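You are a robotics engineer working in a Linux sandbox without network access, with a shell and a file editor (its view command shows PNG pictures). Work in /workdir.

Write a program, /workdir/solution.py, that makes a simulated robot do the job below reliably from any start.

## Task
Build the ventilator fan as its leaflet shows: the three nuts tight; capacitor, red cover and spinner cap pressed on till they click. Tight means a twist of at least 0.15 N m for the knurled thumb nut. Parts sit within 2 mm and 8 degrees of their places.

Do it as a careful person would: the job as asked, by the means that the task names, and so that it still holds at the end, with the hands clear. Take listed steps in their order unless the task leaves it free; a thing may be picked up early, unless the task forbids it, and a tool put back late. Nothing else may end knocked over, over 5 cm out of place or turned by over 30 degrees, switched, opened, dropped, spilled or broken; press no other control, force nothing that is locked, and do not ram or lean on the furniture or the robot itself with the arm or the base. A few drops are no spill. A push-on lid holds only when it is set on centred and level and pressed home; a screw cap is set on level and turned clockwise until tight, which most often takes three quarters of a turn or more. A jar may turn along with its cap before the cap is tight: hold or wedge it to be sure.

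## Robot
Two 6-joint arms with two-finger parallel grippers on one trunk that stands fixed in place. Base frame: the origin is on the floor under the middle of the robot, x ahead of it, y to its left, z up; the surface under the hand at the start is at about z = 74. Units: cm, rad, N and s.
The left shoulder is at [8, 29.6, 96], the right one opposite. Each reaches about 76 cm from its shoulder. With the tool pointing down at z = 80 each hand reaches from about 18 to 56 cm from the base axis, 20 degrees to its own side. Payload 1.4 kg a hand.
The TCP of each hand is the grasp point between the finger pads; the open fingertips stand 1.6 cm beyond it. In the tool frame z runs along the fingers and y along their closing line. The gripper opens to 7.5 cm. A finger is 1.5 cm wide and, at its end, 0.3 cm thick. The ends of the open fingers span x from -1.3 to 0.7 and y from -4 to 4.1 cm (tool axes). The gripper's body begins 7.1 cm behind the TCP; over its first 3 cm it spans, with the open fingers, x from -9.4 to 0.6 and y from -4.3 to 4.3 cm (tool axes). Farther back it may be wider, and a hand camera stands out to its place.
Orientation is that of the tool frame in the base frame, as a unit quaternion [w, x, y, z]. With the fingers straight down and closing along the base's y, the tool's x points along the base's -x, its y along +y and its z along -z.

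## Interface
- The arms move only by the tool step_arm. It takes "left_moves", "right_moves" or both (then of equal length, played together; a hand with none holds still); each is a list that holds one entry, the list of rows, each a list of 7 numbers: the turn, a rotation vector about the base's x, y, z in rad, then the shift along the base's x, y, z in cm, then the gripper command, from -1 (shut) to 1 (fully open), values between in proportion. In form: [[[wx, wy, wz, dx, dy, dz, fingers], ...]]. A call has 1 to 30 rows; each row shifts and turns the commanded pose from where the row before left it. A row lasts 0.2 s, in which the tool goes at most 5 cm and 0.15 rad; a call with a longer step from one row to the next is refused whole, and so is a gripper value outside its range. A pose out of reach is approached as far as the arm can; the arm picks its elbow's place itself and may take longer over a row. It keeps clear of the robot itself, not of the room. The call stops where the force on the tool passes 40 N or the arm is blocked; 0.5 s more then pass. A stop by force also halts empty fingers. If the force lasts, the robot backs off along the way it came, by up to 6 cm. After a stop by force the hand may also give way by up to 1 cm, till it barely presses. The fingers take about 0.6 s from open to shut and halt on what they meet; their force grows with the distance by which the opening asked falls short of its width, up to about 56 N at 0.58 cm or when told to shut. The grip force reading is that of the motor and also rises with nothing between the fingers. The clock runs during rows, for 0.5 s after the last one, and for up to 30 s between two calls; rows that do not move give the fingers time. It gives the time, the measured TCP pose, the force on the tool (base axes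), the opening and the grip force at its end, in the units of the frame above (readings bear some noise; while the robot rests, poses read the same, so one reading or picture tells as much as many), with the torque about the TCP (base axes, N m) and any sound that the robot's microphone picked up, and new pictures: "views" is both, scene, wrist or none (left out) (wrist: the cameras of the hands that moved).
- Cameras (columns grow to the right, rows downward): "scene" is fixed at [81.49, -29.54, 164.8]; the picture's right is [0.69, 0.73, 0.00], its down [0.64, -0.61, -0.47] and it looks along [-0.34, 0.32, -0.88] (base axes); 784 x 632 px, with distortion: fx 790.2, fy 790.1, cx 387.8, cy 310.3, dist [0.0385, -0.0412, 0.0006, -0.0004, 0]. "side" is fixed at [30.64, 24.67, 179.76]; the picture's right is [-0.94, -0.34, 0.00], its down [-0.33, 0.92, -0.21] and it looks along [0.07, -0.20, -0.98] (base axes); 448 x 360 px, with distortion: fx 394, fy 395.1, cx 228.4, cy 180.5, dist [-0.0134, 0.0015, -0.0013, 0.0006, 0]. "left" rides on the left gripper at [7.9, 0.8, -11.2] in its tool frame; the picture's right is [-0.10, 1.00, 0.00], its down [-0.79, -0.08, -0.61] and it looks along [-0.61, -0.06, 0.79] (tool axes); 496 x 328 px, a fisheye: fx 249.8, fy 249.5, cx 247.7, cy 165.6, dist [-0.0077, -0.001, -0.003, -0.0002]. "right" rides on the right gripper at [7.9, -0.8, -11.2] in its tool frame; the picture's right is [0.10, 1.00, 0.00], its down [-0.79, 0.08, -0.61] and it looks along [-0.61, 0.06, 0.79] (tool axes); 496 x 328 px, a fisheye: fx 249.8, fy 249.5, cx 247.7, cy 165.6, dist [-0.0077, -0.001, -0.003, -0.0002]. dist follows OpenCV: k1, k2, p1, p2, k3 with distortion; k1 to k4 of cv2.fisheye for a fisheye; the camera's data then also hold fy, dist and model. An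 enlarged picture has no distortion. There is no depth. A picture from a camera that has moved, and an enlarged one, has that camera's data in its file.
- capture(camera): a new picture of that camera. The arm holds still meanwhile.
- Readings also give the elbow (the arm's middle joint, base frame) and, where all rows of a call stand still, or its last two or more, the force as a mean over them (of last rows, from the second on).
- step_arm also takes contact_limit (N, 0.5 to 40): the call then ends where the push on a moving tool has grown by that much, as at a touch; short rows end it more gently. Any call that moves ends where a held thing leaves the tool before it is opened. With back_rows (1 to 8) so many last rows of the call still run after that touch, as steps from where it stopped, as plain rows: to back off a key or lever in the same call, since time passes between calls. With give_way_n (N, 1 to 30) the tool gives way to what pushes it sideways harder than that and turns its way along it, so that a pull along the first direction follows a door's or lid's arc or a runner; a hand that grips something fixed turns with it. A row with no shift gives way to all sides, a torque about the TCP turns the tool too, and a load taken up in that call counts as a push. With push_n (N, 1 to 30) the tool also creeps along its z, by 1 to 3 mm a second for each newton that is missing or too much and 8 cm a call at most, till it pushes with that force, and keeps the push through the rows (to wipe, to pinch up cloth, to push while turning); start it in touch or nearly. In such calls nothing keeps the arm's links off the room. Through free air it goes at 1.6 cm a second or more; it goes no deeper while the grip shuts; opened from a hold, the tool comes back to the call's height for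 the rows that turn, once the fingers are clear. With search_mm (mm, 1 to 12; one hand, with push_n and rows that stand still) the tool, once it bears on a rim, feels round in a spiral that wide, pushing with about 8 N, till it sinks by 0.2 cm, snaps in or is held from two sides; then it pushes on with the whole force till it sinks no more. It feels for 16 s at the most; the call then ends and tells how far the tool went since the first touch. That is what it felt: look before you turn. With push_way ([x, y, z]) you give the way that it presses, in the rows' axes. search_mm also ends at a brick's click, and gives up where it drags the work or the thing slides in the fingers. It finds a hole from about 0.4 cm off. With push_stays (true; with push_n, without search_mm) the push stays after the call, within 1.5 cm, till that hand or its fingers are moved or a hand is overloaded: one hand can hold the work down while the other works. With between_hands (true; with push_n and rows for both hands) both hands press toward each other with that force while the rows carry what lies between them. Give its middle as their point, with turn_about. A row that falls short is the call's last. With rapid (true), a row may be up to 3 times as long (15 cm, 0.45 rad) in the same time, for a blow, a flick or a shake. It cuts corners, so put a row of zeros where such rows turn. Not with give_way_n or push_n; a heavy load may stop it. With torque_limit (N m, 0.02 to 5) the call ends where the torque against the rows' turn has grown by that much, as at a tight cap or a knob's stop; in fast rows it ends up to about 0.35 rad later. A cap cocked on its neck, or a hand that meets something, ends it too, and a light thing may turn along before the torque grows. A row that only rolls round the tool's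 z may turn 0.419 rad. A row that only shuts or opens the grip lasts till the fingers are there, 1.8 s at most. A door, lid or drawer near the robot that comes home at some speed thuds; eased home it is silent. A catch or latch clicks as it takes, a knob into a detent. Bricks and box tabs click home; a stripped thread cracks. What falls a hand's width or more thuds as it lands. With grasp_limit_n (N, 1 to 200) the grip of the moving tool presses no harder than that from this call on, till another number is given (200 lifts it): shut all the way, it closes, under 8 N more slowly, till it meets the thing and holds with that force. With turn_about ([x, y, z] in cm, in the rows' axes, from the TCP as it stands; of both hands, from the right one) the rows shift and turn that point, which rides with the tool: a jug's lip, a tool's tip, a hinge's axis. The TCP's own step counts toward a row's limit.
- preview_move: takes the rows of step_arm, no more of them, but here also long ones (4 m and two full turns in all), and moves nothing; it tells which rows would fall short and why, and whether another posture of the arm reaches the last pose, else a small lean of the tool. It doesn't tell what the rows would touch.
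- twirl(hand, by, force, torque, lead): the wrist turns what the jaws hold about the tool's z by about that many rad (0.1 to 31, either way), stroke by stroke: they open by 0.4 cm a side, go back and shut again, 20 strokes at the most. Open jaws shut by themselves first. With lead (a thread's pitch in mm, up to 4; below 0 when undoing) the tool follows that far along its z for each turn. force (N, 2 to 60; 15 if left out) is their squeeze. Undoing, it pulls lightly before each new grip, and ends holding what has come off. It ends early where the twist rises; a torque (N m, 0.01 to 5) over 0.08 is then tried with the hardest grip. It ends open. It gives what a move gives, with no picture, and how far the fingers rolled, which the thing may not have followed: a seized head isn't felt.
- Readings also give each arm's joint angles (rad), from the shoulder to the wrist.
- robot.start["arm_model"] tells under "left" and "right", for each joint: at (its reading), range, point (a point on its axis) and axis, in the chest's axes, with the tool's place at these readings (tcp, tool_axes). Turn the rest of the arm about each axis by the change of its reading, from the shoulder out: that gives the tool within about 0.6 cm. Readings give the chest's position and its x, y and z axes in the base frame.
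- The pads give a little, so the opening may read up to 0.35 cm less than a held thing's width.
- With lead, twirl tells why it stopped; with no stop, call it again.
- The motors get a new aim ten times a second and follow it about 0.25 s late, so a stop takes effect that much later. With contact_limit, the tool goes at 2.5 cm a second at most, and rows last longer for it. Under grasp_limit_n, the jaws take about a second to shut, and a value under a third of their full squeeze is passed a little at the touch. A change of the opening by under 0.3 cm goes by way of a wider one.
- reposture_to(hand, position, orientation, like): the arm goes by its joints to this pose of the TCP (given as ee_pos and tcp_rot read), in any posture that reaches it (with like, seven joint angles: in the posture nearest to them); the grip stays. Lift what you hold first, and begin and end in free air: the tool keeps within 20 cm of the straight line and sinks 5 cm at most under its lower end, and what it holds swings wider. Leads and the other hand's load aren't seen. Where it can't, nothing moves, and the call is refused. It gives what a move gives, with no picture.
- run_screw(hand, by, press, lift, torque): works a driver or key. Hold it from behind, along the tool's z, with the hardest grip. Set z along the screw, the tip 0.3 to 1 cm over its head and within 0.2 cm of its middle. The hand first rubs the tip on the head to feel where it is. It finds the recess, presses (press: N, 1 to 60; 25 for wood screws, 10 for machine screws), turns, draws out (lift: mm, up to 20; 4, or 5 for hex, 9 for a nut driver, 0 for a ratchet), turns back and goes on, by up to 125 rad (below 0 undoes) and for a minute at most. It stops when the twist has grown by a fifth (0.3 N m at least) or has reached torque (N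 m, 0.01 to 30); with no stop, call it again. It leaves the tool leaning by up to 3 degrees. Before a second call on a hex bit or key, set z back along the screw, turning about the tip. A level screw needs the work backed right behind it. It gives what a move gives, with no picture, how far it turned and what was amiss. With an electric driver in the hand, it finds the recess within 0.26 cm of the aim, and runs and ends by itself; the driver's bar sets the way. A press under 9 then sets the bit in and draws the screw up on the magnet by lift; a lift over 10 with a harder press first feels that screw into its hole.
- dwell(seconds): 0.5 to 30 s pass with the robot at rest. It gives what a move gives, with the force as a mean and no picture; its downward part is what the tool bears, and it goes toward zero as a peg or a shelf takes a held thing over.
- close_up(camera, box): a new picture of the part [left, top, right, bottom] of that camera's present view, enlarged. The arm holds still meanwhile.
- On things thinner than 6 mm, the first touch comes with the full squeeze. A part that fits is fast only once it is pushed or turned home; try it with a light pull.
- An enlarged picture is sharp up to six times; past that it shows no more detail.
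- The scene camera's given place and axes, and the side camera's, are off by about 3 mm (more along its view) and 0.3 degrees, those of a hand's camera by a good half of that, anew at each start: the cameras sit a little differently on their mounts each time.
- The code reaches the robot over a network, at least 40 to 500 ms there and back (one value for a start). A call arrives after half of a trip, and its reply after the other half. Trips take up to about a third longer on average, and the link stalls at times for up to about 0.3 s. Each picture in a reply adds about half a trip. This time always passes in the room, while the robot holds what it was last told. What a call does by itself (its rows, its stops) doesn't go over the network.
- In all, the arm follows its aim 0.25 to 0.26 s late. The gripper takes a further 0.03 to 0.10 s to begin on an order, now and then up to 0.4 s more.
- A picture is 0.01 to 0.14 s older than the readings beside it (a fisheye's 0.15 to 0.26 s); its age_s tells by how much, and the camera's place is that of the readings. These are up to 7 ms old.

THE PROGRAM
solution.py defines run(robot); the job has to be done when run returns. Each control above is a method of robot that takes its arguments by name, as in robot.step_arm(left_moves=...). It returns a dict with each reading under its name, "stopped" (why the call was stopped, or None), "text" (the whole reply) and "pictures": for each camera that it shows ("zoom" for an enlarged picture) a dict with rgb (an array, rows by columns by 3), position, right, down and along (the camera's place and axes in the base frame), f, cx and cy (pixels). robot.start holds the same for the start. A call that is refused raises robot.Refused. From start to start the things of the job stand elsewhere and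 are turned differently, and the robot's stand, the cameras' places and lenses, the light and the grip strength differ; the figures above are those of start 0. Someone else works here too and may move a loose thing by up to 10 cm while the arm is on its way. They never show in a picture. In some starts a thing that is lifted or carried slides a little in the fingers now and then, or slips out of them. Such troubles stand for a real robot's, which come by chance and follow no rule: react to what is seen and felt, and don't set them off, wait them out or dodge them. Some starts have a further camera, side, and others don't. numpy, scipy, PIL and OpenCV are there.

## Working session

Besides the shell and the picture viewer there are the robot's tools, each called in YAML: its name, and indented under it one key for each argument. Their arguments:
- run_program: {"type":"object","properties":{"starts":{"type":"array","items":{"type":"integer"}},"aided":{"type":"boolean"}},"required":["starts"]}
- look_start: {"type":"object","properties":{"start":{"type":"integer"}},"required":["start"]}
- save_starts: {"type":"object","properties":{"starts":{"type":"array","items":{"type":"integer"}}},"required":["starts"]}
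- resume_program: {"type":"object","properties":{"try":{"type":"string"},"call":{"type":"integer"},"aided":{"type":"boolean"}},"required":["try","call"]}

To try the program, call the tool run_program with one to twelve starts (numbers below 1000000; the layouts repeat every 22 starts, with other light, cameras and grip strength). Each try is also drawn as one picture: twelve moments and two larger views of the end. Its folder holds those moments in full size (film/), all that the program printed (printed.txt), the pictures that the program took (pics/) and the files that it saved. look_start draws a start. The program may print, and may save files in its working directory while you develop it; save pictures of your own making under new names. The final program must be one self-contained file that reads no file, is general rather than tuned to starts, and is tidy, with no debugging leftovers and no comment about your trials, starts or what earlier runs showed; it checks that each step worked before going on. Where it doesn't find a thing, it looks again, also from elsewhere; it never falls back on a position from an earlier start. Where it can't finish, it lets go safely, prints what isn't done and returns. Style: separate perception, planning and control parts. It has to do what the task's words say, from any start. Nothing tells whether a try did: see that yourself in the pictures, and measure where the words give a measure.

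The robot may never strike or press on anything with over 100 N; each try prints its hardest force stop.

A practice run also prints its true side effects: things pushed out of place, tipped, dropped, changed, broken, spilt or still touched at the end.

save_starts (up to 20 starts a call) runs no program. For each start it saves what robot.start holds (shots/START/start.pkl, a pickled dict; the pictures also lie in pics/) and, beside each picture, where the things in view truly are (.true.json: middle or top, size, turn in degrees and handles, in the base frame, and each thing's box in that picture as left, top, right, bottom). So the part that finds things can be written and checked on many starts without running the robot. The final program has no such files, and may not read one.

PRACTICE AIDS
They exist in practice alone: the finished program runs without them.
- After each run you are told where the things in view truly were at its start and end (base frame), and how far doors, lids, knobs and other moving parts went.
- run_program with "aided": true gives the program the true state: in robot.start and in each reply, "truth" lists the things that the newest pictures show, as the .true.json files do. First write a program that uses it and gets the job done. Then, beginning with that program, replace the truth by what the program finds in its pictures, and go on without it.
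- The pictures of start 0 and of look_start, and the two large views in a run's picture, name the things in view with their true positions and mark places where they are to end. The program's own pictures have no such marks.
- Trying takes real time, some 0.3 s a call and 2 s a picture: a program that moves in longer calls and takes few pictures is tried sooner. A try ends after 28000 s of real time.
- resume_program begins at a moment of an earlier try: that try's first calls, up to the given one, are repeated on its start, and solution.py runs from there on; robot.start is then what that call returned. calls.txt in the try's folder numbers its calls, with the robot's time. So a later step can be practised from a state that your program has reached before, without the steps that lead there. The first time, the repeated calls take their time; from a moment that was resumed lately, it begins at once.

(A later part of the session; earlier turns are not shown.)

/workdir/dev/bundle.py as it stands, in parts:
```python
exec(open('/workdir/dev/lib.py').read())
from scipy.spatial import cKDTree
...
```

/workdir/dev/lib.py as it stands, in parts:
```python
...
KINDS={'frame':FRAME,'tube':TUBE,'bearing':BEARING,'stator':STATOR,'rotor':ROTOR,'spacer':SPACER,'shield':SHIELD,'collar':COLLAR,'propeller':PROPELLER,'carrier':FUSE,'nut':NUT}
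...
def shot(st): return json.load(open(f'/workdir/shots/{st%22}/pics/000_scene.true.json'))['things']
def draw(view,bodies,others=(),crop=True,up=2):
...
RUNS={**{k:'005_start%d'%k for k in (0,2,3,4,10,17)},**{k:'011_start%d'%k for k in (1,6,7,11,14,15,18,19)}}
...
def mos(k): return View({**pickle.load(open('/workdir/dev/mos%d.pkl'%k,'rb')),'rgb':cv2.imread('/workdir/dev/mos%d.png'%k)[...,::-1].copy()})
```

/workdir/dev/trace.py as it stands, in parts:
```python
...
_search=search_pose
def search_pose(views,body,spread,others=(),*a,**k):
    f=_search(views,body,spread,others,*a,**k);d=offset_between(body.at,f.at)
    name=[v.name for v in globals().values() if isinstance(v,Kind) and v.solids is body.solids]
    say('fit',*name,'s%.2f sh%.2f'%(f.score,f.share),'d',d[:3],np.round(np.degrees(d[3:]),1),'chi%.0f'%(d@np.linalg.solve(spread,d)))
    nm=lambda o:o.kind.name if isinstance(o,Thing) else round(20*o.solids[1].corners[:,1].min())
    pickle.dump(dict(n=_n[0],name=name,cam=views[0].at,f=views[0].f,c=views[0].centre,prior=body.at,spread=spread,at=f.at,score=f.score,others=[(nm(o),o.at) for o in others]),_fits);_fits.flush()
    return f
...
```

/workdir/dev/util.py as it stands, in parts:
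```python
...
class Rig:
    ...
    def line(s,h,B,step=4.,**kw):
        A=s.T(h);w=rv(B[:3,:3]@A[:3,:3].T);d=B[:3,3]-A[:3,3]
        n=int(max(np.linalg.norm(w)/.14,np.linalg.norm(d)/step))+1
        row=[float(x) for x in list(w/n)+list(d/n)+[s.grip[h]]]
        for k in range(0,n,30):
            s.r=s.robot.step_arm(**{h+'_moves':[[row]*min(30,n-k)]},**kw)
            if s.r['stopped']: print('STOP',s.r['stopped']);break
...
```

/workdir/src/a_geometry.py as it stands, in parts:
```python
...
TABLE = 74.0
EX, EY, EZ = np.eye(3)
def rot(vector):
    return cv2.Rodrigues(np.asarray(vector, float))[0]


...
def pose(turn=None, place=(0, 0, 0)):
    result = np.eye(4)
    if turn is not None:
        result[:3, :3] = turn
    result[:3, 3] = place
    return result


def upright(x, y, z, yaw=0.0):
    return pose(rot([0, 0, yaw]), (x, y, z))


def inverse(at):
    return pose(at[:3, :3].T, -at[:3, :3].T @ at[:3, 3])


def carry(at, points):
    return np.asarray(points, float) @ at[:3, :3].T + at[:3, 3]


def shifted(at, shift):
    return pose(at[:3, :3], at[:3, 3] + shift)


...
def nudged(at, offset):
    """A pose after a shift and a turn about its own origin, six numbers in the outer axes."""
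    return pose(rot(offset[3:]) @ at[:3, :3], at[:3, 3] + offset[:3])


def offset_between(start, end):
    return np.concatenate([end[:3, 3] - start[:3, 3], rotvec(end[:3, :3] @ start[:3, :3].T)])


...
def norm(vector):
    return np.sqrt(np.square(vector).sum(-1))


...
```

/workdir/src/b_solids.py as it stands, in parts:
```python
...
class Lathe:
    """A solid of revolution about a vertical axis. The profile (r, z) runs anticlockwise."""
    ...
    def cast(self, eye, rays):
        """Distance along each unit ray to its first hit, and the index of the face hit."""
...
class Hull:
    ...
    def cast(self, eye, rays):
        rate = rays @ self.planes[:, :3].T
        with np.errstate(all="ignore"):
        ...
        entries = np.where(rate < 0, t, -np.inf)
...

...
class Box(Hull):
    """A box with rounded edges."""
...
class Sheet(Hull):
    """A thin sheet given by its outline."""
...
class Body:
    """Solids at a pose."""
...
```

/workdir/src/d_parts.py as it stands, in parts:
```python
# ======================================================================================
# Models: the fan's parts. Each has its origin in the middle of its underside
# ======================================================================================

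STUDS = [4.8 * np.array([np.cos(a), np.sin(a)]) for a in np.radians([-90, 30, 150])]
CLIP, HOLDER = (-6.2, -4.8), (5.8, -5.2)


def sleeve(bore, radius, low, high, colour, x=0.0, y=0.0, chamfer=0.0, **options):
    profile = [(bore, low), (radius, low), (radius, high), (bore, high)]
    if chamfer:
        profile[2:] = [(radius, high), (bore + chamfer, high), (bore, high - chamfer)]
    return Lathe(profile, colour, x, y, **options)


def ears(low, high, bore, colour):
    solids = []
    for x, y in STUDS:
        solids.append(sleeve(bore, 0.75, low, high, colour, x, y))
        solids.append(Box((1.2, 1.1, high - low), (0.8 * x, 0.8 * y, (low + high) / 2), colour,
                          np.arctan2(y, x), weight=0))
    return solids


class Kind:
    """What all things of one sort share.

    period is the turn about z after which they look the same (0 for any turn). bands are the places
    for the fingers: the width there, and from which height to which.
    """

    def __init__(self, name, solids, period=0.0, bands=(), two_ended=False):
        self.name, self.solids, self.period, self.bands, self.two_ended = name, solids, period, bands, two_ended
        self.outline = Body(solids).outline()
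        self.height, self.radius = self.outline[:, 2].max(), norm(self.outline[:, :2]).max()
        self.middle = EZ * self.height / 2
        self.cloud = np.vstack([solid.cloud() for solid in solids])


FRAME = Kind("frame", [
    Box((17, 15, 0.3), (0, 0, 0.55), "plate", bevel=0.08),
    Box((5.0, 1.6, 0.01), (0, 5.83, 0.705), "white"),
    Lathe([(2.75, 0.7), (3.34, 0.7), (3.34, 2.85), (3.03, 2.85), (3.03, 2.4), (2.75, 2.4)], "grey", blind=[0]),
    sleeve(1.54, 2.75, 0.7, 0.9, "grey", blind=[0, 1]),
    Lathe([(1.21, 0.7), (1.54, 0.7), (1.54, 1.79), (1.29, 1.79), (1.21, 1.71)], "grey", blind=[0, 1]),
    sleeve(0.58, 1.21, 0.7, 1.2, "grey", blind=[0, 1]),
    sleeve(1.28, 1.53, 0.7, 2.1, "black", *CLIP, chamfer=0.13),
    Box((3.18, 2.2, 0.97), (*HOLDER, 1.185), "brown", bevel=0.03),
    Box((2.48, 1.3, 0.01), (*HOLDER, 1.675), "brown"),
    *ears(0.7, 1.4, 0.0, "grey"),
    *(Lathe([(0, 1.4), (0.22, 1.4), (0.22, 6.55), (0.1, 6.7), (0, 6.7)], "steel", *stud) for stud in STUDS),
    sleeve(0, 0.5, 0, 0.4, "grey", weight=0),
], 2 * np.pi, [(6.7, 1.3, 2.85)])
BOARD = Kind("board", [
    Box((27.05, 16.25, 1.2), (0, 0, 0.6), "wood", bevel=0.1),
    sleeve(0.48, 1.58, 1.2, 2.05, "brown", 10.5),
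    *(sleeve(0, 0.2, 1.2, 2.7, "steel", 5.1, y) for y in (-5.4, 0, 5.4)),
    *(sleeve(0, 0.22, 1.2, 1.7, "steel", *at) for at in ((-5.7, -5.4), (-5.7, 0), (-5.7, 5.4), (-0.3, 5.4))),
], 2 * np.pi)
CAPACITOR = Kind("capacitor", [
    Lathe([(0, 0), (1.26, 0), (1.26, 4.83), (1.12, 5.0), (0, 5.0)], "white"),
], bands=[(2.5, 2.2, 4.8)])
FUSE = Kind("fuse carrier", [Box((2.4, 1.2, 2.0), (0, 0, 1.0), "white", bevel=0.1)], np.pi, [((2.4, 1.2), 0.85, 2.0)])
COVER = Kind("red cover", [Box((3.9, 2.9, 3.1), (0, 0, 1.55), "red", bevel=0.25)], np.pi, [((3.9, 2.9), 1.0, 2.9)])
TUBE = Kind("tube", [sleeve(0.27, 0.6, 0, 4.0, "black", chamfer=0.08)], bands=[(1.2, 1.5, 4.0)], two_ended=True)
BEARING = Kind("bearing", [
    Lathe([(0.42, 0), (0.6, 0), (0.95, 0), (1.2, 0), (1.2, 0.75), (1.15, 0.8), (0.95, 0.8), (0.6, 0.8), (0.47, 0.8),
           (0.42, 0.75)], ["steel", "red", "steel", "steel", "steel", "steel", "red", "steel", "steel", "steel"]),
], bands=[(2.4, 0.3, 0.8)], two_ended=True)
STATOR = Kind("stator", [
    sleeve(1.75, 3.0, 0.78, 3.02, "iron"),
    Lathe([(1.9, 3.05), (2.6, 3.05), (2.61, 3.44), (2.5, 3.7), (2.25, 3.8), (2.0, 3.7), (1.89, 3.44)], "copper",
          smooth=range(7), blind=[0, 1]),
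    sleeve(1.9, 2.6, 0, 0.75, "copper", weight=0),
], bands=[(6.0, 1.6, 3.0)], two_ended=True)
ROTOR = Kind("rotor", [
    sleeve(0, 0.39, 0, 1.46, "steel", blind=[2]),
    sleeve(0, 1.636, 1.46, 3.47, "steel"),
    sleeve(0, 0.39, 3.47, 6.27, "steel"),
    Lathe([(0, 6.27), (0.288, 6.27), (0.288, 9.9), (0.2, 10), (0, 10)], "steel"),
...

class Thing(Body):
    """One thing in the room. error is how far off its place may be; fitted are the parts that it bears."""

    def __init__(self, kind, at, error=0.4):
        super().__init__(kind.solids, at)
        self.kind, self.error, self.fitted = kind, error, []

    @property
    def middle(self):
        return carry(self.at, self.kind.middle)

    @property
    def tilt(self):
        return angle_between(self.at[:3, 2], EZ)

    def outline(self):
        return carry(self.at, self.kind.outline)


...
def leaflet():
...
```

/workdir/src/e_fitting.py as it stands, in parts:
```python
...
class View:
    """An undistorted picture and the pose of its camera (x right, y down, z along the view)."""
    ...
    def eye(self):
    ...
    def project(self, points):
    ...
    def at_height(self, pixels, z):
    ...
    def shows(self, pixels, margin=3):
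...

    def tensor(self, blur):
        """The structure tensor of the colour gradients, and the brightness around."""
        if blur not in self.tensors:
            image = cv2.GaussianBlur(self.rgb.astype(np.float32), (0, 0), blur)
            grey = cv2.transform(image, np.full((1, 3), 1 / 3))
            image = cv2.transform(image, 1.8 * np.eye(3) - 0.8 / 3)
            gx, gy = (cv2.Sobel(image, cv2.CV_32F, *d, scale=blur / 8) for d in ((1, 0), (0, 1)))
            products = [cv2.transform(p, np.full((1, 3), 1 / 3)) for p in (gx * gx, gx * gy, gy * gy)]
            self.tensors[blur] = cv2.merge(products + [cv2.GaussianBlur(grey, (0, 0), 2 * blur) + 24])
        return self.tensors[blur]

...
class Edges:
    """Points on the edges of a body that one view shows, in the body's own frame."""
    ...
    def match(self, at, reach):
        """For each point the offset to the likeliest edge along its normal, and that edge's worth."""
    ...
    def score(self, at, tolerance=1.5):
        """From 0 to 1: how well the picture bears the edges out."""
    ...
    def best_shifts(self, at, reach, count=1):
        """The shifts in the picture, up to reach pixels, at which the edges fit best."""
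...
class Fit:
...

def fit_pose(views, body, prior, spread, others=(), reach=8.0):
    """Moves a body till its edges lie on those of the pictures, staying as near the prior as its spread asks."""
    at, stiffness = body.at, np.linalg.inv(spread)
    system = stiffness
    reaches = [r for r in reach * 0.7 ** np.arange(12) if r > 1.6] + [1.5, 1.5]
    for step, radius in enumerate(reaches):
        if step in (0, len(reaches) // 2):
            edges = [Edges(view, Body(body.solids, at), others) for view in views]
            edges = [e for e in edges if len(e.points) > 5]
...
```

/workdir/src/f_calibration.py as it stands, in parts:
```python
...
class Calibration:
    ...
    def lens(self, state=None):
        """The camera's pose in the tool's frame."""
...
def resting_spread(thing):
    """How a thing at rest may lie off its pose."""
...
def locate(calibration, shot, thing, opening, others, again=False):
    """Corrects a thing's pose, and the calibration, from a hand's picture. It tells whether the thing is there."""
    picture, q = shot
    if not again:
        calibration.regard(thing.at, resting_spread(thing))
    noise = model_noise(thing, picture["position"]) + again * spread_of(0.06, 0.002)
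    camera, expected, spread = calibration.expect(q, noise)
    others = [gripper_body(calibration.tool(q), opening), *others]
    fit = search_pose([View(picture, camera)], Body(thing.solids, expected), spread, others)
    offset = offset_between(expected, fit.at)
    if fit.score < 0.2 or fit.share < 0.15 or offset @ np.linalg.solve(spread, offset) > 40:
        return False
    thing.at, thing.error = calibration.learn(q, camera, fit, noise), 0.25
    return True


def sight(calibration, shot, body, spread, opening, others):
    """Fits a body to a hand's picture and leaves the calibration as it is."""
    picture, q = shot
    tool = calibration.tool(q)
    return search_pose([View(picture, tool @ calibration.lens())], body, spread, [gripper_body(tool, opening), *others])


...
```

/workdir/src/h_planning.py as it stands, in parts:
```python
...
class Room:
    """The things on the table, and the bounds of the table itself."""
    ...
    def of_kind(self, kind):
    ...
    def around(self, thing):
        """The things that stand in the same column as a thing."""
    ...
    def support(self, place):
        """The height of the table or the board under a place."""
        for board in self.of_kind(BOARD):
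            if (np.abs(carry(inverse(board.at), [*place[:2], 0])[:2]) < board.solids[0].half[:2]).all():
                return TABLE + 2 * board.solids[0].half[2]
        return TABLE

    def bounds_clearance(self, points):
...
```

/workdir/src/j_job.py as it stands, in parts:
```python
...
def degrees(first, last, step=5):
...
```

View /workdir/v/crops.jpg

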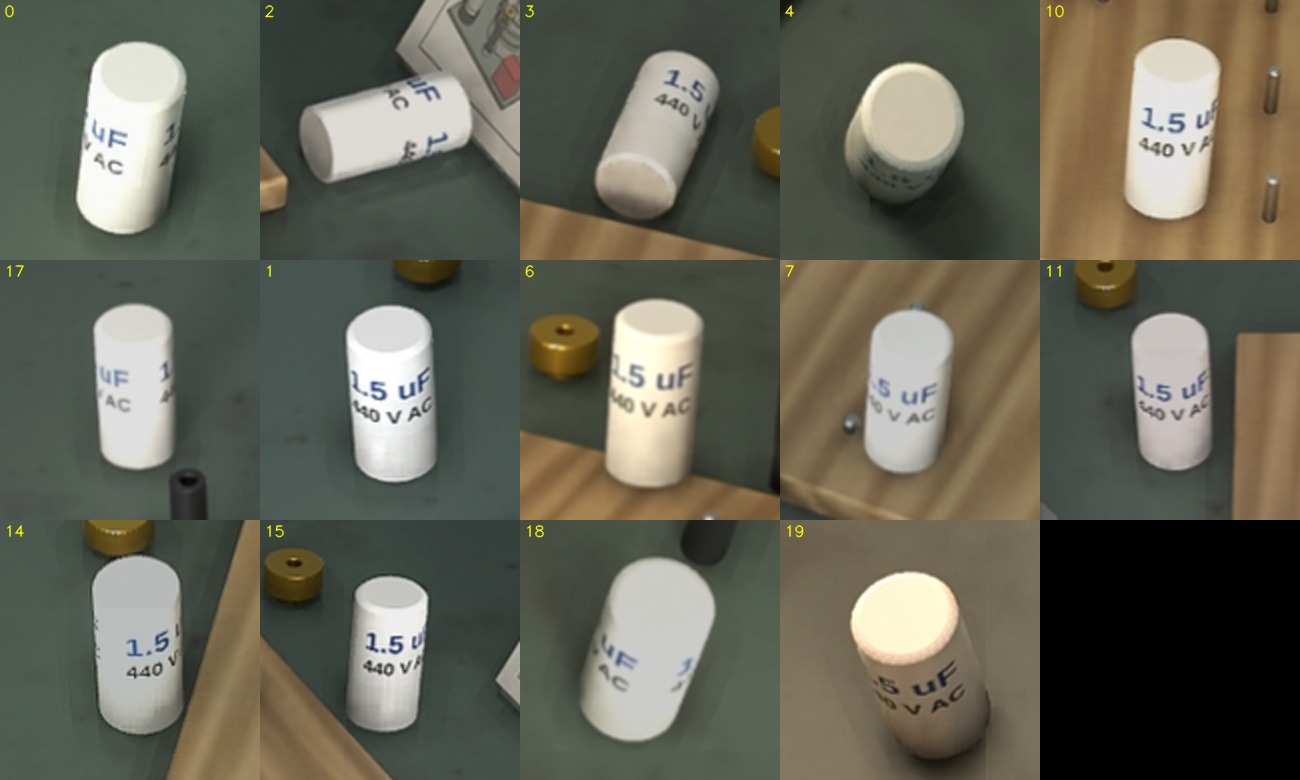

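```bash
cd /workdir; export OPENBLAS_NUM_THREADS=1; cp -r src src_v1; python - <<'E'
import re
p='src/e_fitting.py';s=open(p).read()
a=s.index('def fit_pose');
s=s[:a]+'''def fit_pose(view, body, spread, others=(), reach=8.0):
    """Moves a body till its edges lie on those of the picture, no farther than its spread makes likely."""
    at, stiffness = body.at, np.linalg.inv(spread)
    radii = [radius for radius in reach * 0.7 ** np.arange(12) if radius > 1.6] + [1.5, 1.5]
    for step, radius in enumerate(radii):
        if step in (0, len(radii) // 2):
            edges = Edges(view, Body(body.solids, at), others)
            if len(edges.points) < 6:
                return Fit(at, 0.0, 0.0, spread)
        world, normals, offsets, worth = edges.match(at, radius)
        local = (world - view.eye) @ view.at[:3, :3]
        depth = local[:, 2:]
        slopes = np.hstack([normals, -(normals * local[:, :2]).sum(1, keepdims=True) / depth])
        slopes = slopes * view.f / depth @ view.at[:3, :3].T
        slopes = np.hstack([slopes, np.cross(world - at[:3, 3], slopes)])
        away, move = offset_between(body.at, at), np.zeros(6)
        for _ in range(4):
            misses = (offsets - slopes @ move) / (0.6 * radius)
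            trust = edges.weights * worth ** 2 / (1 + misses ** 2) ** 2 / (2 + radius ** 2)
            system = slopes.T * trust @ slopes + stiffness
            move = np.linalg.solve(system, slopes.T @ (trust * offsets) - stiffness @ away)
        at = nudged(at, move)
    return Fit(at, edges.score(at), edges.share, np.linalg.inv(system))


def search_pose(view, body, spread, others=()):
    """As fit_pose, for a body that may appear many pixels off."""
    edges = Edges(view, body, others)
    if len(edges.points) < 8:
        return Fit(body.at, 0.0, 0.0, spread)
    middle = carry(body.at, edges.points.mean(0))
    moves = np.vstack([np.eye(3), np.cross(np.eye(3), middle - body.at[:3, 3])])
    slopes = (view.project(middle + 0.01 * moves) - view.project(middle)).T / 0.01
    in_picture = slopes @ spread @ slopes.T
    reach = np.clip(3 * np.sqrt(np.linalg.eigvalsh(in_picture)[-1]), 9, 130)
    starts = [nudged(body.at, spread @ slopes.T @ np.linalg.solve(in_picture, shift))
              for _, shift in edges.best_shifts(body.at, reach, 3)]
    fits = [fit_pose(view, Body(body.solids, start), spread, others) for start in starts]
    return max(fits, key=lambda fit: fit.score * min(1, fit.share / edges.share))


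'''
s=s.replace('''    def tensor(self, blur):''','''    def around(self, pixel, half):
        """The part of the view round a pixel."""
        low = np.clip(np.round(pixel - half), 0, self.size - 8).astype(int)
        (left, top), (right, bottom) = low, low + int(2 * half)
        cx, cy = self.centre - low
        return View({"rgb": self.rgb[top:bottom, left:right], "f": self.f, "cx": cx, "cy": cy}, self.at)

    def tensor(self, blur):''')
open(p,'w').write(s)
p='src/f_calibration.py';s=open(p).read()
s=s.replace('search_pose([View(picture, camera)],','search_pose(View(picture, camera),').replace('search_pose([View(picture, tool @ calibration.lens())],','search_pose(View(picture, tool @ calibration.lens()),')
open(p,'w').write(s)
p='dev/trace.py';s=open(p).read()
s=s.replace('def search_pose(views,body','def search_pose(view,body').replace('f=_search(views,','views=[view];f=_search(view,')
open(p,'w').write(s)

p='src/d_parts.py';s=open(p).read()
s=s.replace('''    period is the turn about z after which they look the same (0 for any turn). bands are the places
    for the fingers: the width there, and from which height to which.
    """

    def __init__(self, name, solids, period=0.0, bands=(), two_ended=False):
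        self.name, self.solids, self.period, self.bands, self.two_ended = name, solids, period, bands, two_ended
''','''    patch is what catches the eye: its colour, its width and the height of its middle. period is the turn
    about z after which they look the same (0 for any turn). bands are the places for the fingers: the
    width there, and from which height to which.
    """

    def __init__(self, name, solids, patch, period=0.0, bands=(), two_ended=False):
        self.name, self.solids, self.patch = name, solids, patch
        self.period, self.bands, self.two_ended = period, bands, two_ended
''')
a=s.index('FRAME = Kind');b=s.index('class Thing')
s=s[:a]+'''FRAME = Kind("frame", [
    Box((17, 15, 0.3), (0, 0, 0.55), "plate", bevel=0.08),
    Box((5.0, 1.6, 0.01), (0, 5.83, 0.705), "white"),
    Lathe([(2.75, 0.7), (3.34, 0.7), (3.34, 2.85), (3.03, 2.85), (3.03, 2.4), (2.75, 2.4)], "grey", blind=[0]),
    sleeve(1.54, 2.75, 0.7, 0.9, "grey", blind=[0, 1]),
    Lathe([(1.21, 0.7), (1.54, 0.7), (1.54, 1.79), (1.29, 1.79), (1.21, 1.71)], "grey", blind=[0, 1]),
    sleeve(0.58, 1.21, 0.7, 1.2, "grey", blind=[0, 1]),
    sleeve(1.28, 1.53, 0.7, 2.1, "black", *CLIP, chamfer=0.13),
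    Box((3.18, 2.2, 0.97), (*HOLDER, 1.185), "brown", bevel=0.03),
    Box((2.48, 1.3, 0.01), (*HOLDER, 1.675), "brown"),
    *ears(0.7, 1.4, 0.0, "grey"),
    *(Lathe([(0, 1.4), (0.22, 1.4), (0.22, 6.55), (0.1, 6.7), (0, 6.7)], "steel", *stud) for stud in STUDS),
    sleeve(0, 0.5, 0, 0.4, "grey", weight=0),
], ("grey", 6.7, 1.8), 2 * np.pi, [(6.7, 1.3, 2.85)])
BOARD = Kind("board", [
    Box((27.05, 16.25, 1.2), (0, 0, 0.6), "wood", bevel=0.1),
    sleeve(0.48, 1.58, 1.2, 2.05, "brown", 10.5),
    *(sleeve(0, 0.2, 1.2, 2.7, "steel", 5.1, y) for y in (-5.4, 0, 5.4)),
    *(sleeve(0, 0.22, 1.2, 1.7, "steel", *at) for at in ((-5.7, -5.4), (-5.7, 0), (-5.7, 5.4), (-0.3, 5.4))),
], ("wood", 20, 1.0), 2 * np.pi)
CAPACITOR = Kind("capacitor", [
    Lathe([(0, 0), (1.26, 0), (1.26, 2.9), (1.26, 3.9), (1.26, 4.83), (1.12, 5.0), (0, 5.0)],
          ["white", "white", "print", "white", "white", "white", "white"], blind=[2, 3]),
], ("white", 3.2, 2.5), bands=[(2.5, 2.2, 4.8)])
FUSE = Kind("fuse carrier", [
    Box((2.4, 1.2, 2.0), (0, 0, 1.0), "white", bevel=0.1),
    Box((1.7, 0.8, 0.1), (0, 0, 1.95), "print", weight=0),
], ("white", 2.2, 1.0), np.pi, [((2.4, 1.2), 0.85, 2.0)])
COVER = Kind("red cover", [
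    Box((3.9, 2.9, 3.1), (0, 0, 1.55), "red", bevel=0.25),
], ("red", 4.0, 1.55), np.pi, [((3.9, 2.9), 1.0, 2.9)])
TUBE = Kind("tube", [
    sleeve(0.27, 0.6, 0, 4.0, "black", chamfer=0.08),
], ("black", 2.0, 2.0), bands=[(1.2, 1.5, 4.0)], two_ended=True)
BEARING = Kind("bearing", [
    Lathe([(0.42, 0), (0.6, 0), (0.95, 0), (1.2, 0), (1.2, 0.75), (1.15, 0.8), (0.95, 0.8), (0.6, 0.8), (0.47, 0.8),
           (0.42, 0.75)], ["steel", "red", "steel", "steel", "steel", "steel", "red", "steel", "steel", "steel"]),
], ("red", 2.2, 0.7), bands=[(2.4, 0.3, 0.8)], two_ended=True)
STATOR = Kind("stator", [
    sleeve(1.75, 3.0, 0.78, 3.02, "steel"),
    Lathe([(1.9, 3.05), (2.6, 3.05), (2.61, 3.44), (2.5, 3.7), (2.25, 3.8), (2.0, 3.7), (1.89, 3.44)], "copper",
          smooth=range(7), blind=[0, 1]),
    sleeve(1.9, 2.6, 0, 0.75, "copper", weight=0),
], ("copper", 6.0, 3.2), bands=[(6.0, 1.6, 3.0)], two_ended=True)
ROTOR = Kind("rotor", [
    sleeve(0, 0.39, 0, 1.46, "steel", blind=[2]),
    sleeve(0, 1.636, 1.46, 3.47, "steel"),
    sleeve(0, 0.39, 3.47, 6.27, "steel"),
    Lathe([(0, 6.27), (0.288, 6.27), (0.288, 9.9), (0.2, 10), (0, 10)], "steel"),
], ("steel", 3.3, 2.5), bands=[(0.78, 4.7, 6.2), (0.58, 6.7, 9.8)])
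SPACER = Kind("nylon spacer", [
    sleeve(0.42, 0.75, 0, 1.0, "white", chamfer=0.06),
], ("white", 1.5, 0.5), bands=[(1.5, 0.25, 1.0)], two_ended=True)
SHIELD = Kind("end shield", [
    sleeve(1.2, 3.35, 0, 1.57, "grey", blind=[0, 3]),
    sleeve(0.57, 1.58, 1.57, 2.75, "grey", blind=[0]),
    *ears(1.25, 1.6, 0.28, "grey"),
], ("grey", 6.7, 1.3), 2 * np.pi / 3, [(3.16, 1.8, 2.75)])
NUT = Kind("nut", [
    Lathe([(0.26, 0), (0.7, 0), (0.7, 0.42), (1.09, 0.42), (1.09, 1.4), (0.26, 1.4)], "brass"),
], ("brass", 2.2, 0.9), bands=[(2.2, 0.45, 1.4)])
COLLAR = Kind("collar", [
    sleeve(0.315, 0.9, 0, 0.9, "orange", chamfer=0.05),
], ("orange", 1.8, 0.5), bands=[(1.8, 0.2, 0.9)], two_ended=True)
BLADE = [(1.3, -0.58, 0.25), (3.73, -1.73, 0.25), (4.95, -2.12, 0.25), (5.83, -1.6, 0.25), (6.2, 0, 0.7),
         (5.83, 1.6, 1.15), (4.95, 2.12, 1.15), (3.73, 1.73, 1.15), (1.3, 0.58, 1.15)]
PROPELLER = Kind("propeller", [
    Lathe([(0.31, 0), (1.49, 0), (1.49, 2.12), (1.41, 2.2), (0.31, 2.2)], "teal"),
    *(Sheet(carry(upright(0, 0, 0, k * 2 * np.pi / 5), BLADE), "teal") for k in range(5)),
], ("teal", 11.0, 0.9), 2 * np.pi / 5, [(3.0, 1.35, 2.2)])
CAP = Kind("spinner cap", [
    Lathe([(0, 0), (1.1, 0), (1.1, 1.1), (0.89, 1.55), (0.18, 1.98), (0, 1.98)], "white", smooth=[2, 3, 4]),
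], ("white", 2.2, 0.9), bands=[(2.2, 0.25, 1.1)])


'''+s[b:]
open(p,'w').write(s)
p='src/h_planning.py';s=open(p).read()
s=s.replace('''        """The height of the table or the board under a place."""
        for board in self.of_kind(BOARD):
            if (np.abs(carry(inverse(board.at), [*place[:2], 0])[:2]) < board.solids[0].half[:2]).all():
                return TABLE + 2 * board.solids[0].half[2]
        return TABLE
''','''        """The height of the table, the board or the frame's plate under a place."""
        for thing in self.of_kind(BOARD) + self.of_kind(FRAME):
            slab = thing.solids[0]
            if (np.abs(carry(inverse(thing.at), [*place[:2], TABLE])[:2]) < slab.half[:2]).all():
                return TABLE + slab.middle[2] + slab.half[2]
        return TABLE
''')
open(p,'w').write(s)
s=open('src/g_finding.py').read()
s='''# ======================================================================================
# Perception: finding things anywhere in a picture
# ======================================================================================

WORKPLACE = np.array([[17.0, -49.0], [82.0, 52.0]])

# For each material its brightness, redness and blueness against the table's, and how far they vary.
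PALETTE = {
    "table": ((0.0, 0.0, 0.0), (0.35, 0.035, 0.03)),
    "plate": ((0.22, 0.0, 0.03), (0.3, 0.035, 0.03)),
    "wood": ((0.1, 0.36, -0.33), (0.35, 0.07, 0.09)),
    "grey": ((0.45, 0.1, 0.05), (0.35, 0.03, 0.035)),
    "steel": ((0.05, 0.11, 0.03), (0.5, 0.04, 0.05)),
    "white": ((0.65, 0.12, 0.02), (0.33, 0.045, 0.055)),
    "black": ((-0.9, 0.09, 0.04), (0.33, 0.08, 0.08)),
    "brown": ((-0.45, 0.3, -0.04), (0.35, 0.08, 0.08)),
    "red": ((-0.15, 1.05, 0.03), (0.4, 0.33, 0.09)),
    "copper": ((-0.15, 0.62, -0.45), (0.4, 0.13, 0.17)),
    "orange": ((-0.05, 0.66, -0.68), (0.4, 0.1, 0.18)),
    "brass": ((-0.2, 0.3, -0.77), (0.4, 0.07, 0.17)),
    "teal": ((0.12, -0.62, 0.13), (0.35, 0.18, 0.06)),
}


'''+s+'''def in_workplace(points):
    return ((points[..., :2] > WORKPLACE[0]) & (points[..., :2] < WORKPLACE[1])).all(-1)


def pixel_grid(low, high, count):
    return np.stack(np.meshgrid(*np.linspace(low, high, count).T), -1).reshape(-1, 2)


def attitudes(kind, tilts):
    """The turns that a thing may have at these tilts, in steps fine enough for a fit to start from."""
    stride = min(1.0 / max(kind.radius, kind.height / 2), 0.5)
    for tilt in tilts:
        if tilt % 180 == 0:
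            spins, yaws = [0], np.arange(0, max(kind.period, stride), stride)
        else:
            spins, yaws = [0, np.pi / 2] if kind.period else [0], np.arange(0, 2 * np.pi, stride)
        if tilt <= 90 or not kind.two_ended:
            for spin, yaw in itertools.product(spins, yaws):
                yield rot(yaw * EZ) @ rot(np.radians(tilt) * EX) @ rot(spin * EZ)


class Finder:
    """Looks for things in one view: first for patches of their colour, then for their edges."""

    def __init__(self, view, room, hiding=()):
        self.view, self.room, self.hiding = view, room, list(hiding)
        self.scale = view.scale(view.at_height(view.size / 2, TABLE))
        self.shrink = min(1.0, 9 / self.scale)
        small = cv2.resize(view.rgb, None, fx=self.shrink, fy=self.shrink, interpolation=cv2.INTER_AREA)
        self.hues = cv2.transform(np.log(small + np.float32(12)), np.array([[1 / 3] * 3, [1, -1, 0], [0, -1, 1]]))
        self.hues -= self.table_hue()
        self.likeness = functools.cache(self._likeness)

    def sample(self, image, pixels):
        places = np.clip((pixels + 0.5) * self.shrink, 0, np.array(image.shape[1::-1]) - 1).astype(int)
        return image[places[:, 1], places[:, 0]]

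    def known(self, rays):
        """Distance along each ray to the known thing that it meets first, and the colour there."""
        depth, colours = np.full(len(rays), np.inf), np.full(len(rays), "table", object)
        for body in self.room.things + self.hiding:
            distance, colour = body.cast(self.view.eye, rays)
            nearer = distance < depth
            depth[nearer], colours[nearer] = distance[nearer], colour[nearer]
        return depth, colours

    def table_hue(self):
        pixels = pixel_grid([0, 0], self.view.size - 1, 70)
        x, y, _ = self.view.at_height(pixels, TABLE).T
        colours = self.known(self.view.rays(pixels))[1]
        plain = np.isin(colours, ["table", "plate", "wood"])
        inner = plain & (x > 24) & (x < 68) & (np.abs(y) < 40)
        chosen = inner if inner.sum() > 200 else plain
        hues = self.sample(self.hues, pixels[chosen]) - [PALETTE[colour][0] for colour in colours[chosen]]
        typical = np.abs(hues - np.median(hues, 0))[:, 1:].max(1)
        return np.median(hues[typical <= np.median(typical)], 0)

    def _likeness(self, colour):
        """From 0 to 1 for each pixel: how much it looks like a material."""
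        if colour == "print":
            ink = cv2.morphologyEx(self.hues[..., 0], cv2.MORPH_BLACKHAT, np.ones((5, 5))) > 0.12
            inked = np.minimum(6 * cv2.GaussianBlur(np.float32(ink), (0, 0), 2.5), 1)
            return np.maximum(self.likeness("white"), ink) * (0.4 + 0.6 * inked)
        middle, tolerance = np.float32(PALETTE[colour])
        return 1 / (1 + (np.square((self.hues - middle) / tolerance).sum(-1) / 5) ** 3)

    def patches(self, kind, count):
        """The pixels at which the patches most like a kind's lie."""
        colour, width, height = kind.patch
        coarse = min(1.0, 8 / (width * self.scale * self.shrink))
        likeness = cv2.resize(self.likeness(colour), None, fx=coarse, fy=coarse, interpolation=cv2.INTER_AREA)
        size = width * self.scale * self.shrink * coarse
        blobs = cv2.GaussianBlur(likeness, (0, 0), 0.33 * size) - cv2.GaussianBlur(likeness, (0, 0), 0.8 * size)
        rows, columns = np.nonzero((blobs >= cv2.dilate(blobs, np.ones((5, 5)))) & (blobs > 0.04))
        pixels = (np.stack([columns, rows], 1)[np.argsort(-blobs[rows, columns])] + 0.5) / (coarse * self.shrink) - 0.5
        pixels = pixels[in_workplace(self.view.at_height(pixels, TABLE + height))]
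        return [pixel for pixel in pixels if not self.explained(pixel, kind) and self.on_table(pixel, width)][:count]

    def explained(self, pixel, kind):
        """Whether most of a patch's colour belongs to things that are known already."""
        colour, width, _ = kind.patch
        pixels = pixel_grid(pixel - 0.45 * width * self.scale, pixel + 0.45 * width * self.scale, 7)
        likeness = self.sample(self.likeness(colour), pixels)
        colours = self.known(self.view.rays(pixels))[1]
        return likeness @ np.isin(colours, ["table", "wood", "plate"]) < 0.4 * likeness.sum()

    def on_table(self, pixel, width):
        """Whether a patch has the table or the board round it, as the leaflet's drawings have not."""
        angles = np.linspace(0, 2 * np.pi, 40)[:, None]
        ring = pixel + (0.6 * width + 1.5) * self.scale * np.hstack([np.cos(angles), np.sin(angles)])
        return np.max([self.sample(self.likeness(colour), ring) for colour in ("table", "wood", "plate")], 0).mean() > 0.25

    def colour_score(self, thing):
        """From 0 to 1: how well the picture shows the colours that a thing would have."""
        corners = self.view.project(thing.outline())
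        pixels = pixel_grid(corners.min(0), corners.max(0), 22)
        pixels = pixels[self.view.shows(pixels)]
        rays = self.view.rays(pixels)
        depth, colours = thing.cast(self.view.eye, rays)
        colours[depth >= self.known(rays)[0]] = ""
        shown = [(self.sample(self.likeness(colour), pixels[colours == colour])) for colour in set(colours) - {""}]
        return sum(v.mean() * len(v) ** 0.5 for v in shown) / (sum(len(v) ** 0.5 for v in shown) + 1e-9)

    def starts(self, kind, pixel, turn):
        """The poses with this turn in which a thing would rest with its patch at a pixel."""
        patch, foot = turn[:, 2] * kind.patch[2], (kind.outline @ turn[2]).min()
        for level in {self.room.support(self.view.at_height(pixel, TABLE + z)) for z in (0, 2, 4)}:
            yield pose(turn, self.view.at_height(pixel, level - foot + patch[2]) - patch)

    def rests(self, thing):
        """Whether a thing has something under it, and lies in no other thing."""
        corners = thing.outline()
        lowest = corners[corners[:, 2] < corners[:, 2].min() + 0.15].mean(0)
        others = self.room.things
        return (abs(self.room.support(lowest) - lowest[2]) < 0.45
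                and all(other.distance(np.vstack([corners, thing.middle])).min() > -0.4 for other in others))

    def best_pose(self, kind, pixel, tilts):
        """The likeliest pose of a thing at a patch, and its merit."""
        scale = self.view.scale(self.view.at_height(pixel, TABLE))
        reach = (0.15 * kind.patch[1] + 0.5) * scale
        view = self.view.around(pixel, (np.hypot(kind.radius, kind.height) + 0.5) * scale + reach)
        others = [body for body in self.room.things if self.near(body, pixel, kind)] + self.hiding
        guesses = []
        for turn in attitudes(kind, tilts):
            for at in self.starts(kind, pixel, turn):
                edges = Edges(view, Body(kind.solids, at), others)
                if len(edges.points) > 8:
                    (score, shift), = edges.best_shifts(at, reach)
                    middle = carry(at, kind.middle)
                    at = shifted(at, view.at_height(view.project(middle) + shift, middle[2]) - middle)
                    guesses.append((score * edges.share ** 0.3, Thing(kind, at, 0.5)))
        guesses = sorted(guesses, key=lambda guess: -guess[0])[:24]
        guesses = sorted(guesses, key=lambda guess: -guess[0] * self.colour_score(guess[1]))
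        best, best_merit = None, 0.0
        for _, thing in guesses[:3 if len(tilts) == 1 else 6]:
            fit = fit_pose(view, thing, resting_spread(thing), others)
            thing.at = fit.at
            merit = fit.score * fit.share ** 0.3 * self.colour_score(thing) * (1 if thing.tilt < 0.1 else 0.85)
            if merit > best_merit and self.rests(thing):
                best, best_merit = thing, merit
        return best, best_merit

    def near(self, thing, pixel, kind):
        away = thing.middle - self.view.eye
        size = sum(np.hypot(k.radius, k.height) for k in (kind, thing.kind))
        return norm(np.cross(away, self.view.rays(pixel))) < size

    def find(self, wanted, tilts, least):
        """Adds to the room those of the wanted kinds that show with at least this merit."""
        finds = [(*self.best_pose(kind, pixel, tilts), pixel) for kind in dict.fromkeys(wanted)
                 for pixel in self.patches(kind, wanted.count(kind) + 3)]
        wanted = list(wanted)
        for thing, merit, pixel in sorted(finds, key=lambda find: -find[1]):
            if merit > least and thing.kind in wanted and not self.explained(pixel, thing.kind) and self.rests(thing):
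                wanted.remove(thing.kind)
                thing.merit = merit
                self.room.things.append(thing)
        self.log = finds


'''
open('src/g_finding.py','w').write(s)
E
cat > dev/tfind.py <<'E'
exec(open('/workdir/dev/lib.py').read())
ALL=[s.kind for s in leaflet()]
def missing(room,kinds):
    w=list(kinds)
    for t in room.things:
        if t.kind in w: w.remove(t.kind)
    return w
def detect(v,verbose=False):
    room=Room();F=Finder(v,room);log=[]
    for kinds,tilts,least in (([BOARD,FRAME],[0],.15),([PROPELLER,SHIELD,STATOR],[0],.15),(ALL,[0],.3),(ALL,[0,30,60,90,120,150,180],.16)):
        t=time.time();F.find(missing(room,kinds),tilts,least);log+=[(len(tilts),*x) for x in F.log]
        if verbose: print('  pass %.1f s'%(time.time()-t),end='')
    return room,log
if __name__=='__main__':
    out={}
    for k in ([int(a) for a in sys.argv[1:]] or sorted(RUNS)):
        v=mos(k);print(k,end=' ');room,log=detect(v,True);print(' missing',[m.name for m in missing(room,[BOARD,FRAME]+ALL)]);T=shot(k);line=[];off=[]
        for th in room.things:
            c=[t for t in T if KINDS.get(t['name'].split()[-1]) is th.kind];s='%s %.2f'%(th.kind.name.split()[-1][:5],th.merit)+(' T%d'%np.degrees(th.tilt) if th.tilt>.1 else '')
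            if c:
                t=min(c,key=lambda t:norm(np.array(t['centre'])-th.middle));d=th.middle-t['centre']
                if norm(d)>1.7 or abs(d[2])>.45 or abs(t['tilt']-np.degrees(th.tilt))>12: s+=' !!BAD %s true %s T%d'%(d,t['centre'],t['tilt'])
            line.append(s)
        print('   ',' | '.join(line));rej=sorted([(m,t.kind.name,t.middle.round(0),n) for n,t,m,p in log if t is not None and all(norm(t.middle-o.middle)>1.5 or o.kind is not t.kind for o in room.things)],key=lambda x:-x[0])[:3];print('    rej',*['%.2f %s %s;'%r[:3] for r in rej])
        pickle.dump([(t.kind.name,t.at) for t in room.things],open('/workdir/dev/found%d.pkl'%k,'wb'))
        im=draw(v,room.things,crop=False,up=1);px=v.project(np.vstack([t.outline() for t in room.things]));lo=np.maximum(px.min(0)-40,0).astype(int);hi=(px.max(0)+40).astype(int);cv2.imwrite('/workdir/v/f%d.jpg'%k,im[lo[1]:hi[1],lo[0]:hi[0],::-1])
E
time python dev/tfind.py
```

```text
0   pass 4.4 s  pass 0.7 s  pass 0.9 s  pass 0.4 s missing []
    frame 0.43 | board 0.38 | prope 0.50 | shiel 0.38 | stato 0.23 | colla 0.56 | cover 0.53 | tube 0.50 | tube 0.49 | nut 0.48 | capac 0.48 | nut 0.44 | cap 0.43 | beari 0.40 | tube 0.40 | beari 0.39 | nut 0.38 | carri 0.31 | rotor 0.31 | space 0.47
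    rej 0.38 nylon spacer [74. 24. 75.]; 0.38 spinner cap [32. 34. 75.]; 0.32 spinner cap [30. 37. 75.];
1   pass 3.9 s  pass 0.6 s  pass 0.9 s  pass 2.4 s missing []
    frame 0.42 | board 0.25 | prope 0.49 | shiel 0.32 | stato 0.26 | carri 0.68 | tube 0.61 | space 0.61 | capac 0.61 | colla 0.59 | cover 0.56 | nut 0.55 | cap 0.54 | nut 0.52 | nut 0.51 | tube 0.49 | tube 0.49 | beari 0.38 | beari 0.29 T89 !!BAD [ 4.64 -0.67  0.8 ] true [69.3, 10.7, 74.4] T0 | rotor 0.23
    rej 0.37 spinner cap [36. -5. 75.]; 0.35 spinner cap [36. 18. 75.]; 0.32 fuse carrier [36. -5. 75.];
2   pass 3.9 s  pass 0.7 s  pass 1.0 s  pass 2.2 s missing []
    frame 0.46 | board 0.35 | prope 0.50 | shiel 0.47 | stato 0.27 | carri 0.69 | cap 0.67 | space 0.61 | tube 0.50 | tube 0.50 | beari 0.47 | tube 0.47 | beari 0.45 | cover 0.44 | colla 0.43 | nut 0.42 | nut 0.42 | nut 0.37 | capac 0.45 T121 | rotor 0.26
    rej 0.29 spinner cap [37. 24. 75.]; 0.27 spinner cap [69. 14. 75.]; 0.24 spinner cap [49. 34. 75.];
3   pass 4.5 s  pass 0.7 s  pass 0.9 s  pass 4.6 s missing []
    board 0.42 | frame 0.42 | prope 0.51 | shiel 0.42 | stato 0.21 | cover 0.66 | tube 0.58 | tube 0.55 | colla 0.51 | nut 0.45 | nut 0.45 | nut 0.39 | cap 0.35 | space 0.51 | carri 0.42 T150 !!BAD [ 34.22 -18.02  -0.84] true [38.9, 14.7, 76.2] T0 | capac 0.41 T90 | beari 0.41 | beari 0.31 T89 !!BAD [ 21.89 -10.16   0.8 ] true [50.9, 2.5, 74.4] T0 | rotor 0.24 T89 | tube 0.21 T57 !!BAD [  6.71 -11.     0.87] true [45.8, 37.8, 74.6] T90
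    rej 0.38 fuse carrier [38. 15. 76.]; 0.37 nylon spacer [79. 20. 75.]; 0.35 nylon spacer [39. 15. 76.];
4   pass 4.2 s  pass 0.5 s  pass 0.9 s  pass 2.5 s missing ['rotor']
    board 0.36 | frame 0.35 | prope 0.44 | shiel 0.38 | stato 0.24 | cover 0.47 | carri 0.47 | cap 0.46 | beari 0.44 | nut 0.43 | beari 0.43 | nut 0.42 | capac 0.42 | colla 0.41 | tube 0.40 | nut 0.37 | space 0.39 T31 !!BAD [-0.5  -0.11  0.28] true [33.3, 7.6, 74.5] T0 | tube 0.19 T30 !!BAD [10.53 23.73  0.03] true [57.8, -14.0, 76.0] T0 | tube 0.19 T30 !!BAD [17.24 27.93  0.03] true [57.8, -14.0, 76.0] T0
    rej 0.38 spinner cap [60. 28. 75.]; 0.25 fuse carrier [61. 28. 75.]; 0.22 nylon spacer [35. 18. 74.];
6   pass 4.9 s  pass 0.8 s  pass 1.1 s  pass 3.5 s missing []
    frame 0.43 | board 0.31 | prope 0.52 | shiel 0.40 | stato 0.26 | cover 0.60 | tube 0.58 | carri 0.55 | colla 0.55 | space 0.53 | capac 0.48 | tube 0.47 | beari 0.40 | nut 0.37 | nut 0.36 | cap 0.32 | beari 0.42 | tube 0.32 T59 !!BAD [ 0.61 -1.35  0.69] true [47.4, 26.2, 76.0] T0 | nut 0.30 | rotor 0.24
    rej 0.38 spinner cap [44. 23. 76.]; 0.36 spinner cap [41. 31. 75.]; 0.33 spinner cap [50. 30. 75.];
7   pass 3.7 s  pass 0.6 s  pass 0.9 s  pass 0.9 s missing []
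    frame 0.42 | board 0.23 | prope 0.51 | shiel 0.50 | stato 0.35 | carri 0.71 | cap 0.64 | cover 0.59 | tube 0.54 | nut 0.51 | colla 0.51 | nut 0.51 | capac 0.50 | nut 0.50 | tube 0.47 | tube 0.41 | beari 0.37 | rotor 0.31 | space 0.53 | beari 0.40 T90 !!BAD [39.55 -5.74  0.8 ] true [33.5, -1.7, 74.4] T0
    rej 0.42 nylon spacer [73. -4. 75.]; 0.36 spinner cap [48. 11. 76.]; 0.35 bearing [73. 10. 75.];
10   pass 3.9 s  pass 0.7 s  pass 1.0 s  pass 3.9 s missing []
    frame 0.44 | board 0.29 | prope 0.48 | shiel 0.48 !!BAD [ 0.37  1.85 -0.02] true [53.4, -23.4, 75.4] T0 | stato 0.26 | cap 0.66 | cover 0.56 | space 0.54 | colla 0.48 | nut 0.47 | carri 0.44 !!BAD [ 0.28  2.08 -0.26] true [54.9, 31.4, 75.2] T90 | nut 0.42 !!BAD [-0.14  3.18 -1.2 ] true [40.3, 28.5, 75.9] T0 | tube 0.41 | nut 0.38 | beari 0.42 | beari 0.38 | capac 0.32 T176 | tube 0.28 T29 !!BAD [ 0.25  1.12 -0.01] true [62.5, 30.1, 76.0] T0 | rotor 0.23 | tube 0.19 T59 !!BAD [  8.46 -18.54  -0.47] true [36.0, 29.4, 76.0] T0
    rej 0.29 fuse carrier [74.  3. 75.]; 0.26 spinner cap [55. 22. 76.]; 0.21 capacitor [ 75. -10.  77.];
11   pass 3.9 s  pass 0.7 s  pass 0.9 s  pass 2.4 s missing []
    frame 0.43 | board 0.35 | prope 0.53 | shiel 0.50 | stato 0.26 | capac 0.60 | cover 0.57 | colla 0.57 | tube 0.56 | nut 0.53 | tube 0.49 | nut 0.47 | cap 0.46 | nut 0.45 | rotor 0.34 | space 0.56 | carri 0.52 T90 | beari 0.41 | beari 0.28 | tube 0.17 T27 !!BAD [ 18.76 -12.59   0.03] true [53.0, 6.0, 76.0] T0
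    rej 0.42 fuse carrier [37. 19. 75.]; 0.39 spinner cap [37. 20. 75.]; 0.37 spinner cap [37. 24. 75.];
14   pass 4.4 s  pass 0.7 s  pass 0.9 s  pass 2.8 s missing []
    frame 0.43 | board 0.40 | prope 0.55 | shiel 0.46 | stato 0.32 | cover 0.65 | cap 0.65 | tube 0.59 | tube 0.58 | carri 0.54 | tube 0.50 | colla 0.49 | capac 0.48 | nut 0.48 | nut 0.41 | nut 0.32 | space 0.41 | beari 0.34 | rotor 0.25 | beari 0.24 T89 !!BAD [ -6.81 -10.28   0.8 ] true [77.0, 12.1, 74.4] T0
    rej 0.31 spinner cap [37. 13. 75.]; 0.30 spinner cap [36. 17. 75.]; 0.29 spinner cap [69. 17. 75.];
15   pass 3.8 s  pass 0.6 s  pass 1.0 s  pass 1.5 s missing []
    frame 0.44 | board 0.26 | shiel 0.47 !!BAD [ 1.99  1.18 -0.02] true [62.3, -23.9, 75.4] T0 | prope 0.45 !!BAD [0.94 1.98 0.  ] true [64.6, -3.2, 75.1] T0 | stato 0.27 | space 0.64 | capac 0.60 | tube 0.58 !!BAD [ 0.61  1.67 -0.  ] true [42.0, 4.1, 76.0] T0 | cover 0.57 | colla 0.56 !!BAD [0.71 2.2  0.05] true [56.9, 30.0, 74.4] T0 | tube 0.54 !!BAD [ 1.75  4.09 -1.2 ] true [61.2, 23.5, 77.2] T0 | tube 0.53 !!BAD [0.61 1.98 0.  ] true [45.1, 20.2, 77.2] T0 | nut 0.52 | nut 0.43 !!BAD [0.95 2.16 0.  ] true [69.4, 21.6, 74.7] T0 | beari 0.40 !!BAD [0.62 1.64 0.  ] true [45.6, 6.0, 74.4] T0 | beari 0.38 !!BAD [0.76 1.74 0.  ] true [52.5, 4.2, 74.4] T0 | nut 0.37 !!BAD [ 0.7   1.86 -0.  ] true [51.5, 14.6, 75.9] T0 | rotor 0.33 | carri 0.39 T90 !!BAD [ 0.79  2.19 -0.07] true [55.0, 25.3, 74.6] T90 | cap 0.32 T121
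    rej 0.43 spinner cap [73. 20. 75.]; 0.41 fuse carrier [71. 16. 75.]; 0.41 spinner cap [70. 15. 75.];
17   pass 3.7 s  pass 0.6 s  pass 1.0 s  pass 2.6 s missing []
    frame 0.46 | board 0.39 | prope 0.53 | shiel 0.46 | stato 0.27 | cap 0.60 | colla 0.58 | tube 0.56 | cover 0.55 | tube 0.54 | nut 0.52 | capac 0.50 | tube 0.48 | carri 0.44 | nut 0.43 | space 0.39 T61 !!BAD [38.37 15.81 -0.8 ] true [40.9, 8.8, 75.7] T0 | beari 0.28 T90 !!BAD [ 18.21 -36.12  -0.4 ] true [55.1, 13.3, 75.6] T0 | rotor 0.25 | beari 0.24 | nut 0.18 T89 !!BAD [ 0.16 -0.01  0.09] true [38.4, 24.3, 75.0] T55
    rej 0.42 spinner cap [33. 18. 75.]; 0.37 nylon spacer [74. -3. 75.]; 0.36 nylon spacer [ 74. -15.  75.];
18   pass 4.1 s  pass 0.7 s  pass 1.0 s  pass 2.9 s missing []
    frame 0.35 | board 0.20 | prope 0.46 | shiel 0.46 | stato 0.38 | cap 0.60 | cover 0.55 | nut 0.53 !!BAD [0.83 1.67 0.  ] true [60.7, 27.1, 74.7] T0 | tube 0.52 | colla 0.50 !!BAD [0.89 1.55 0.05] true [64.5, 19.9, 75.6] T0 | carri 0.49 !!BAD [ 0.57  1.63 -0.06] true [42.1, 21.2, 76.2] T0 | space 0.48 | nut 0.46 | nut 0.41 | capac 0.38 | beari 0.44 T63 !!BAD [ 40.1  -30.14   0.83] true [34.0, 6.8, 74.4] T0 | beari 0.42 | tube 0.32 T89 | rotor 0.27 !!BAD [ 0.65  1.58 -0.  ] true [50.0, 28.3, 79.0] T0 | tube 0.25 T89 !!BAD [ 0.52  1.65 -0.  ] true [40.9, 26.5, 74.6] T90
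    rej 0.31 bearing [25.  6. 74.]; 0.28 bearing [75. 10. 75.]; 0.23 spinner cap [43. 23. 76.];
19   pass 4.5 s  pass 0.6 s  pass 1.0 s  pass 4.0 s missing ['rotor']
    frame 0.43 | board 0.33 | prope 0.46 | shiel 0.29 | stato 0.26 | colla 0.53 | nut 0.48 | tube 0.47 | nut 0.47 | cover 0.45 | beari 0.43 | nut 0.42 | beari 0.37 | space 0.36 !!BAD [-0.86 -0.4  -1.2 ] true [39.4, 8.6, 75.7] T0 | cap 0.31 | carri 0.24 T119 !!BAD [  4.54 -13.09   0.86] true [69.2, 9.3, 74.6] T90 | capac 0.21 T151 | tube 0.18 T25 !!BAD [ -0.94 -12.28  -0.48] true [51.0, 7.9, 77.2] T0 | tube 0.18 T29 !!BAD [10.89 -3.68 -1.17] true [64.5, 17.5, 77.2] T0
    rej 0.23 fuse carrier [74. 11. 75.]; 0.18 fuse carrier [68. 17. 75.]; 0.15 fuse carrier [74. 12. 75.];
real	1m59.466s
user	1m58.371s
sys	0m1.015s
```

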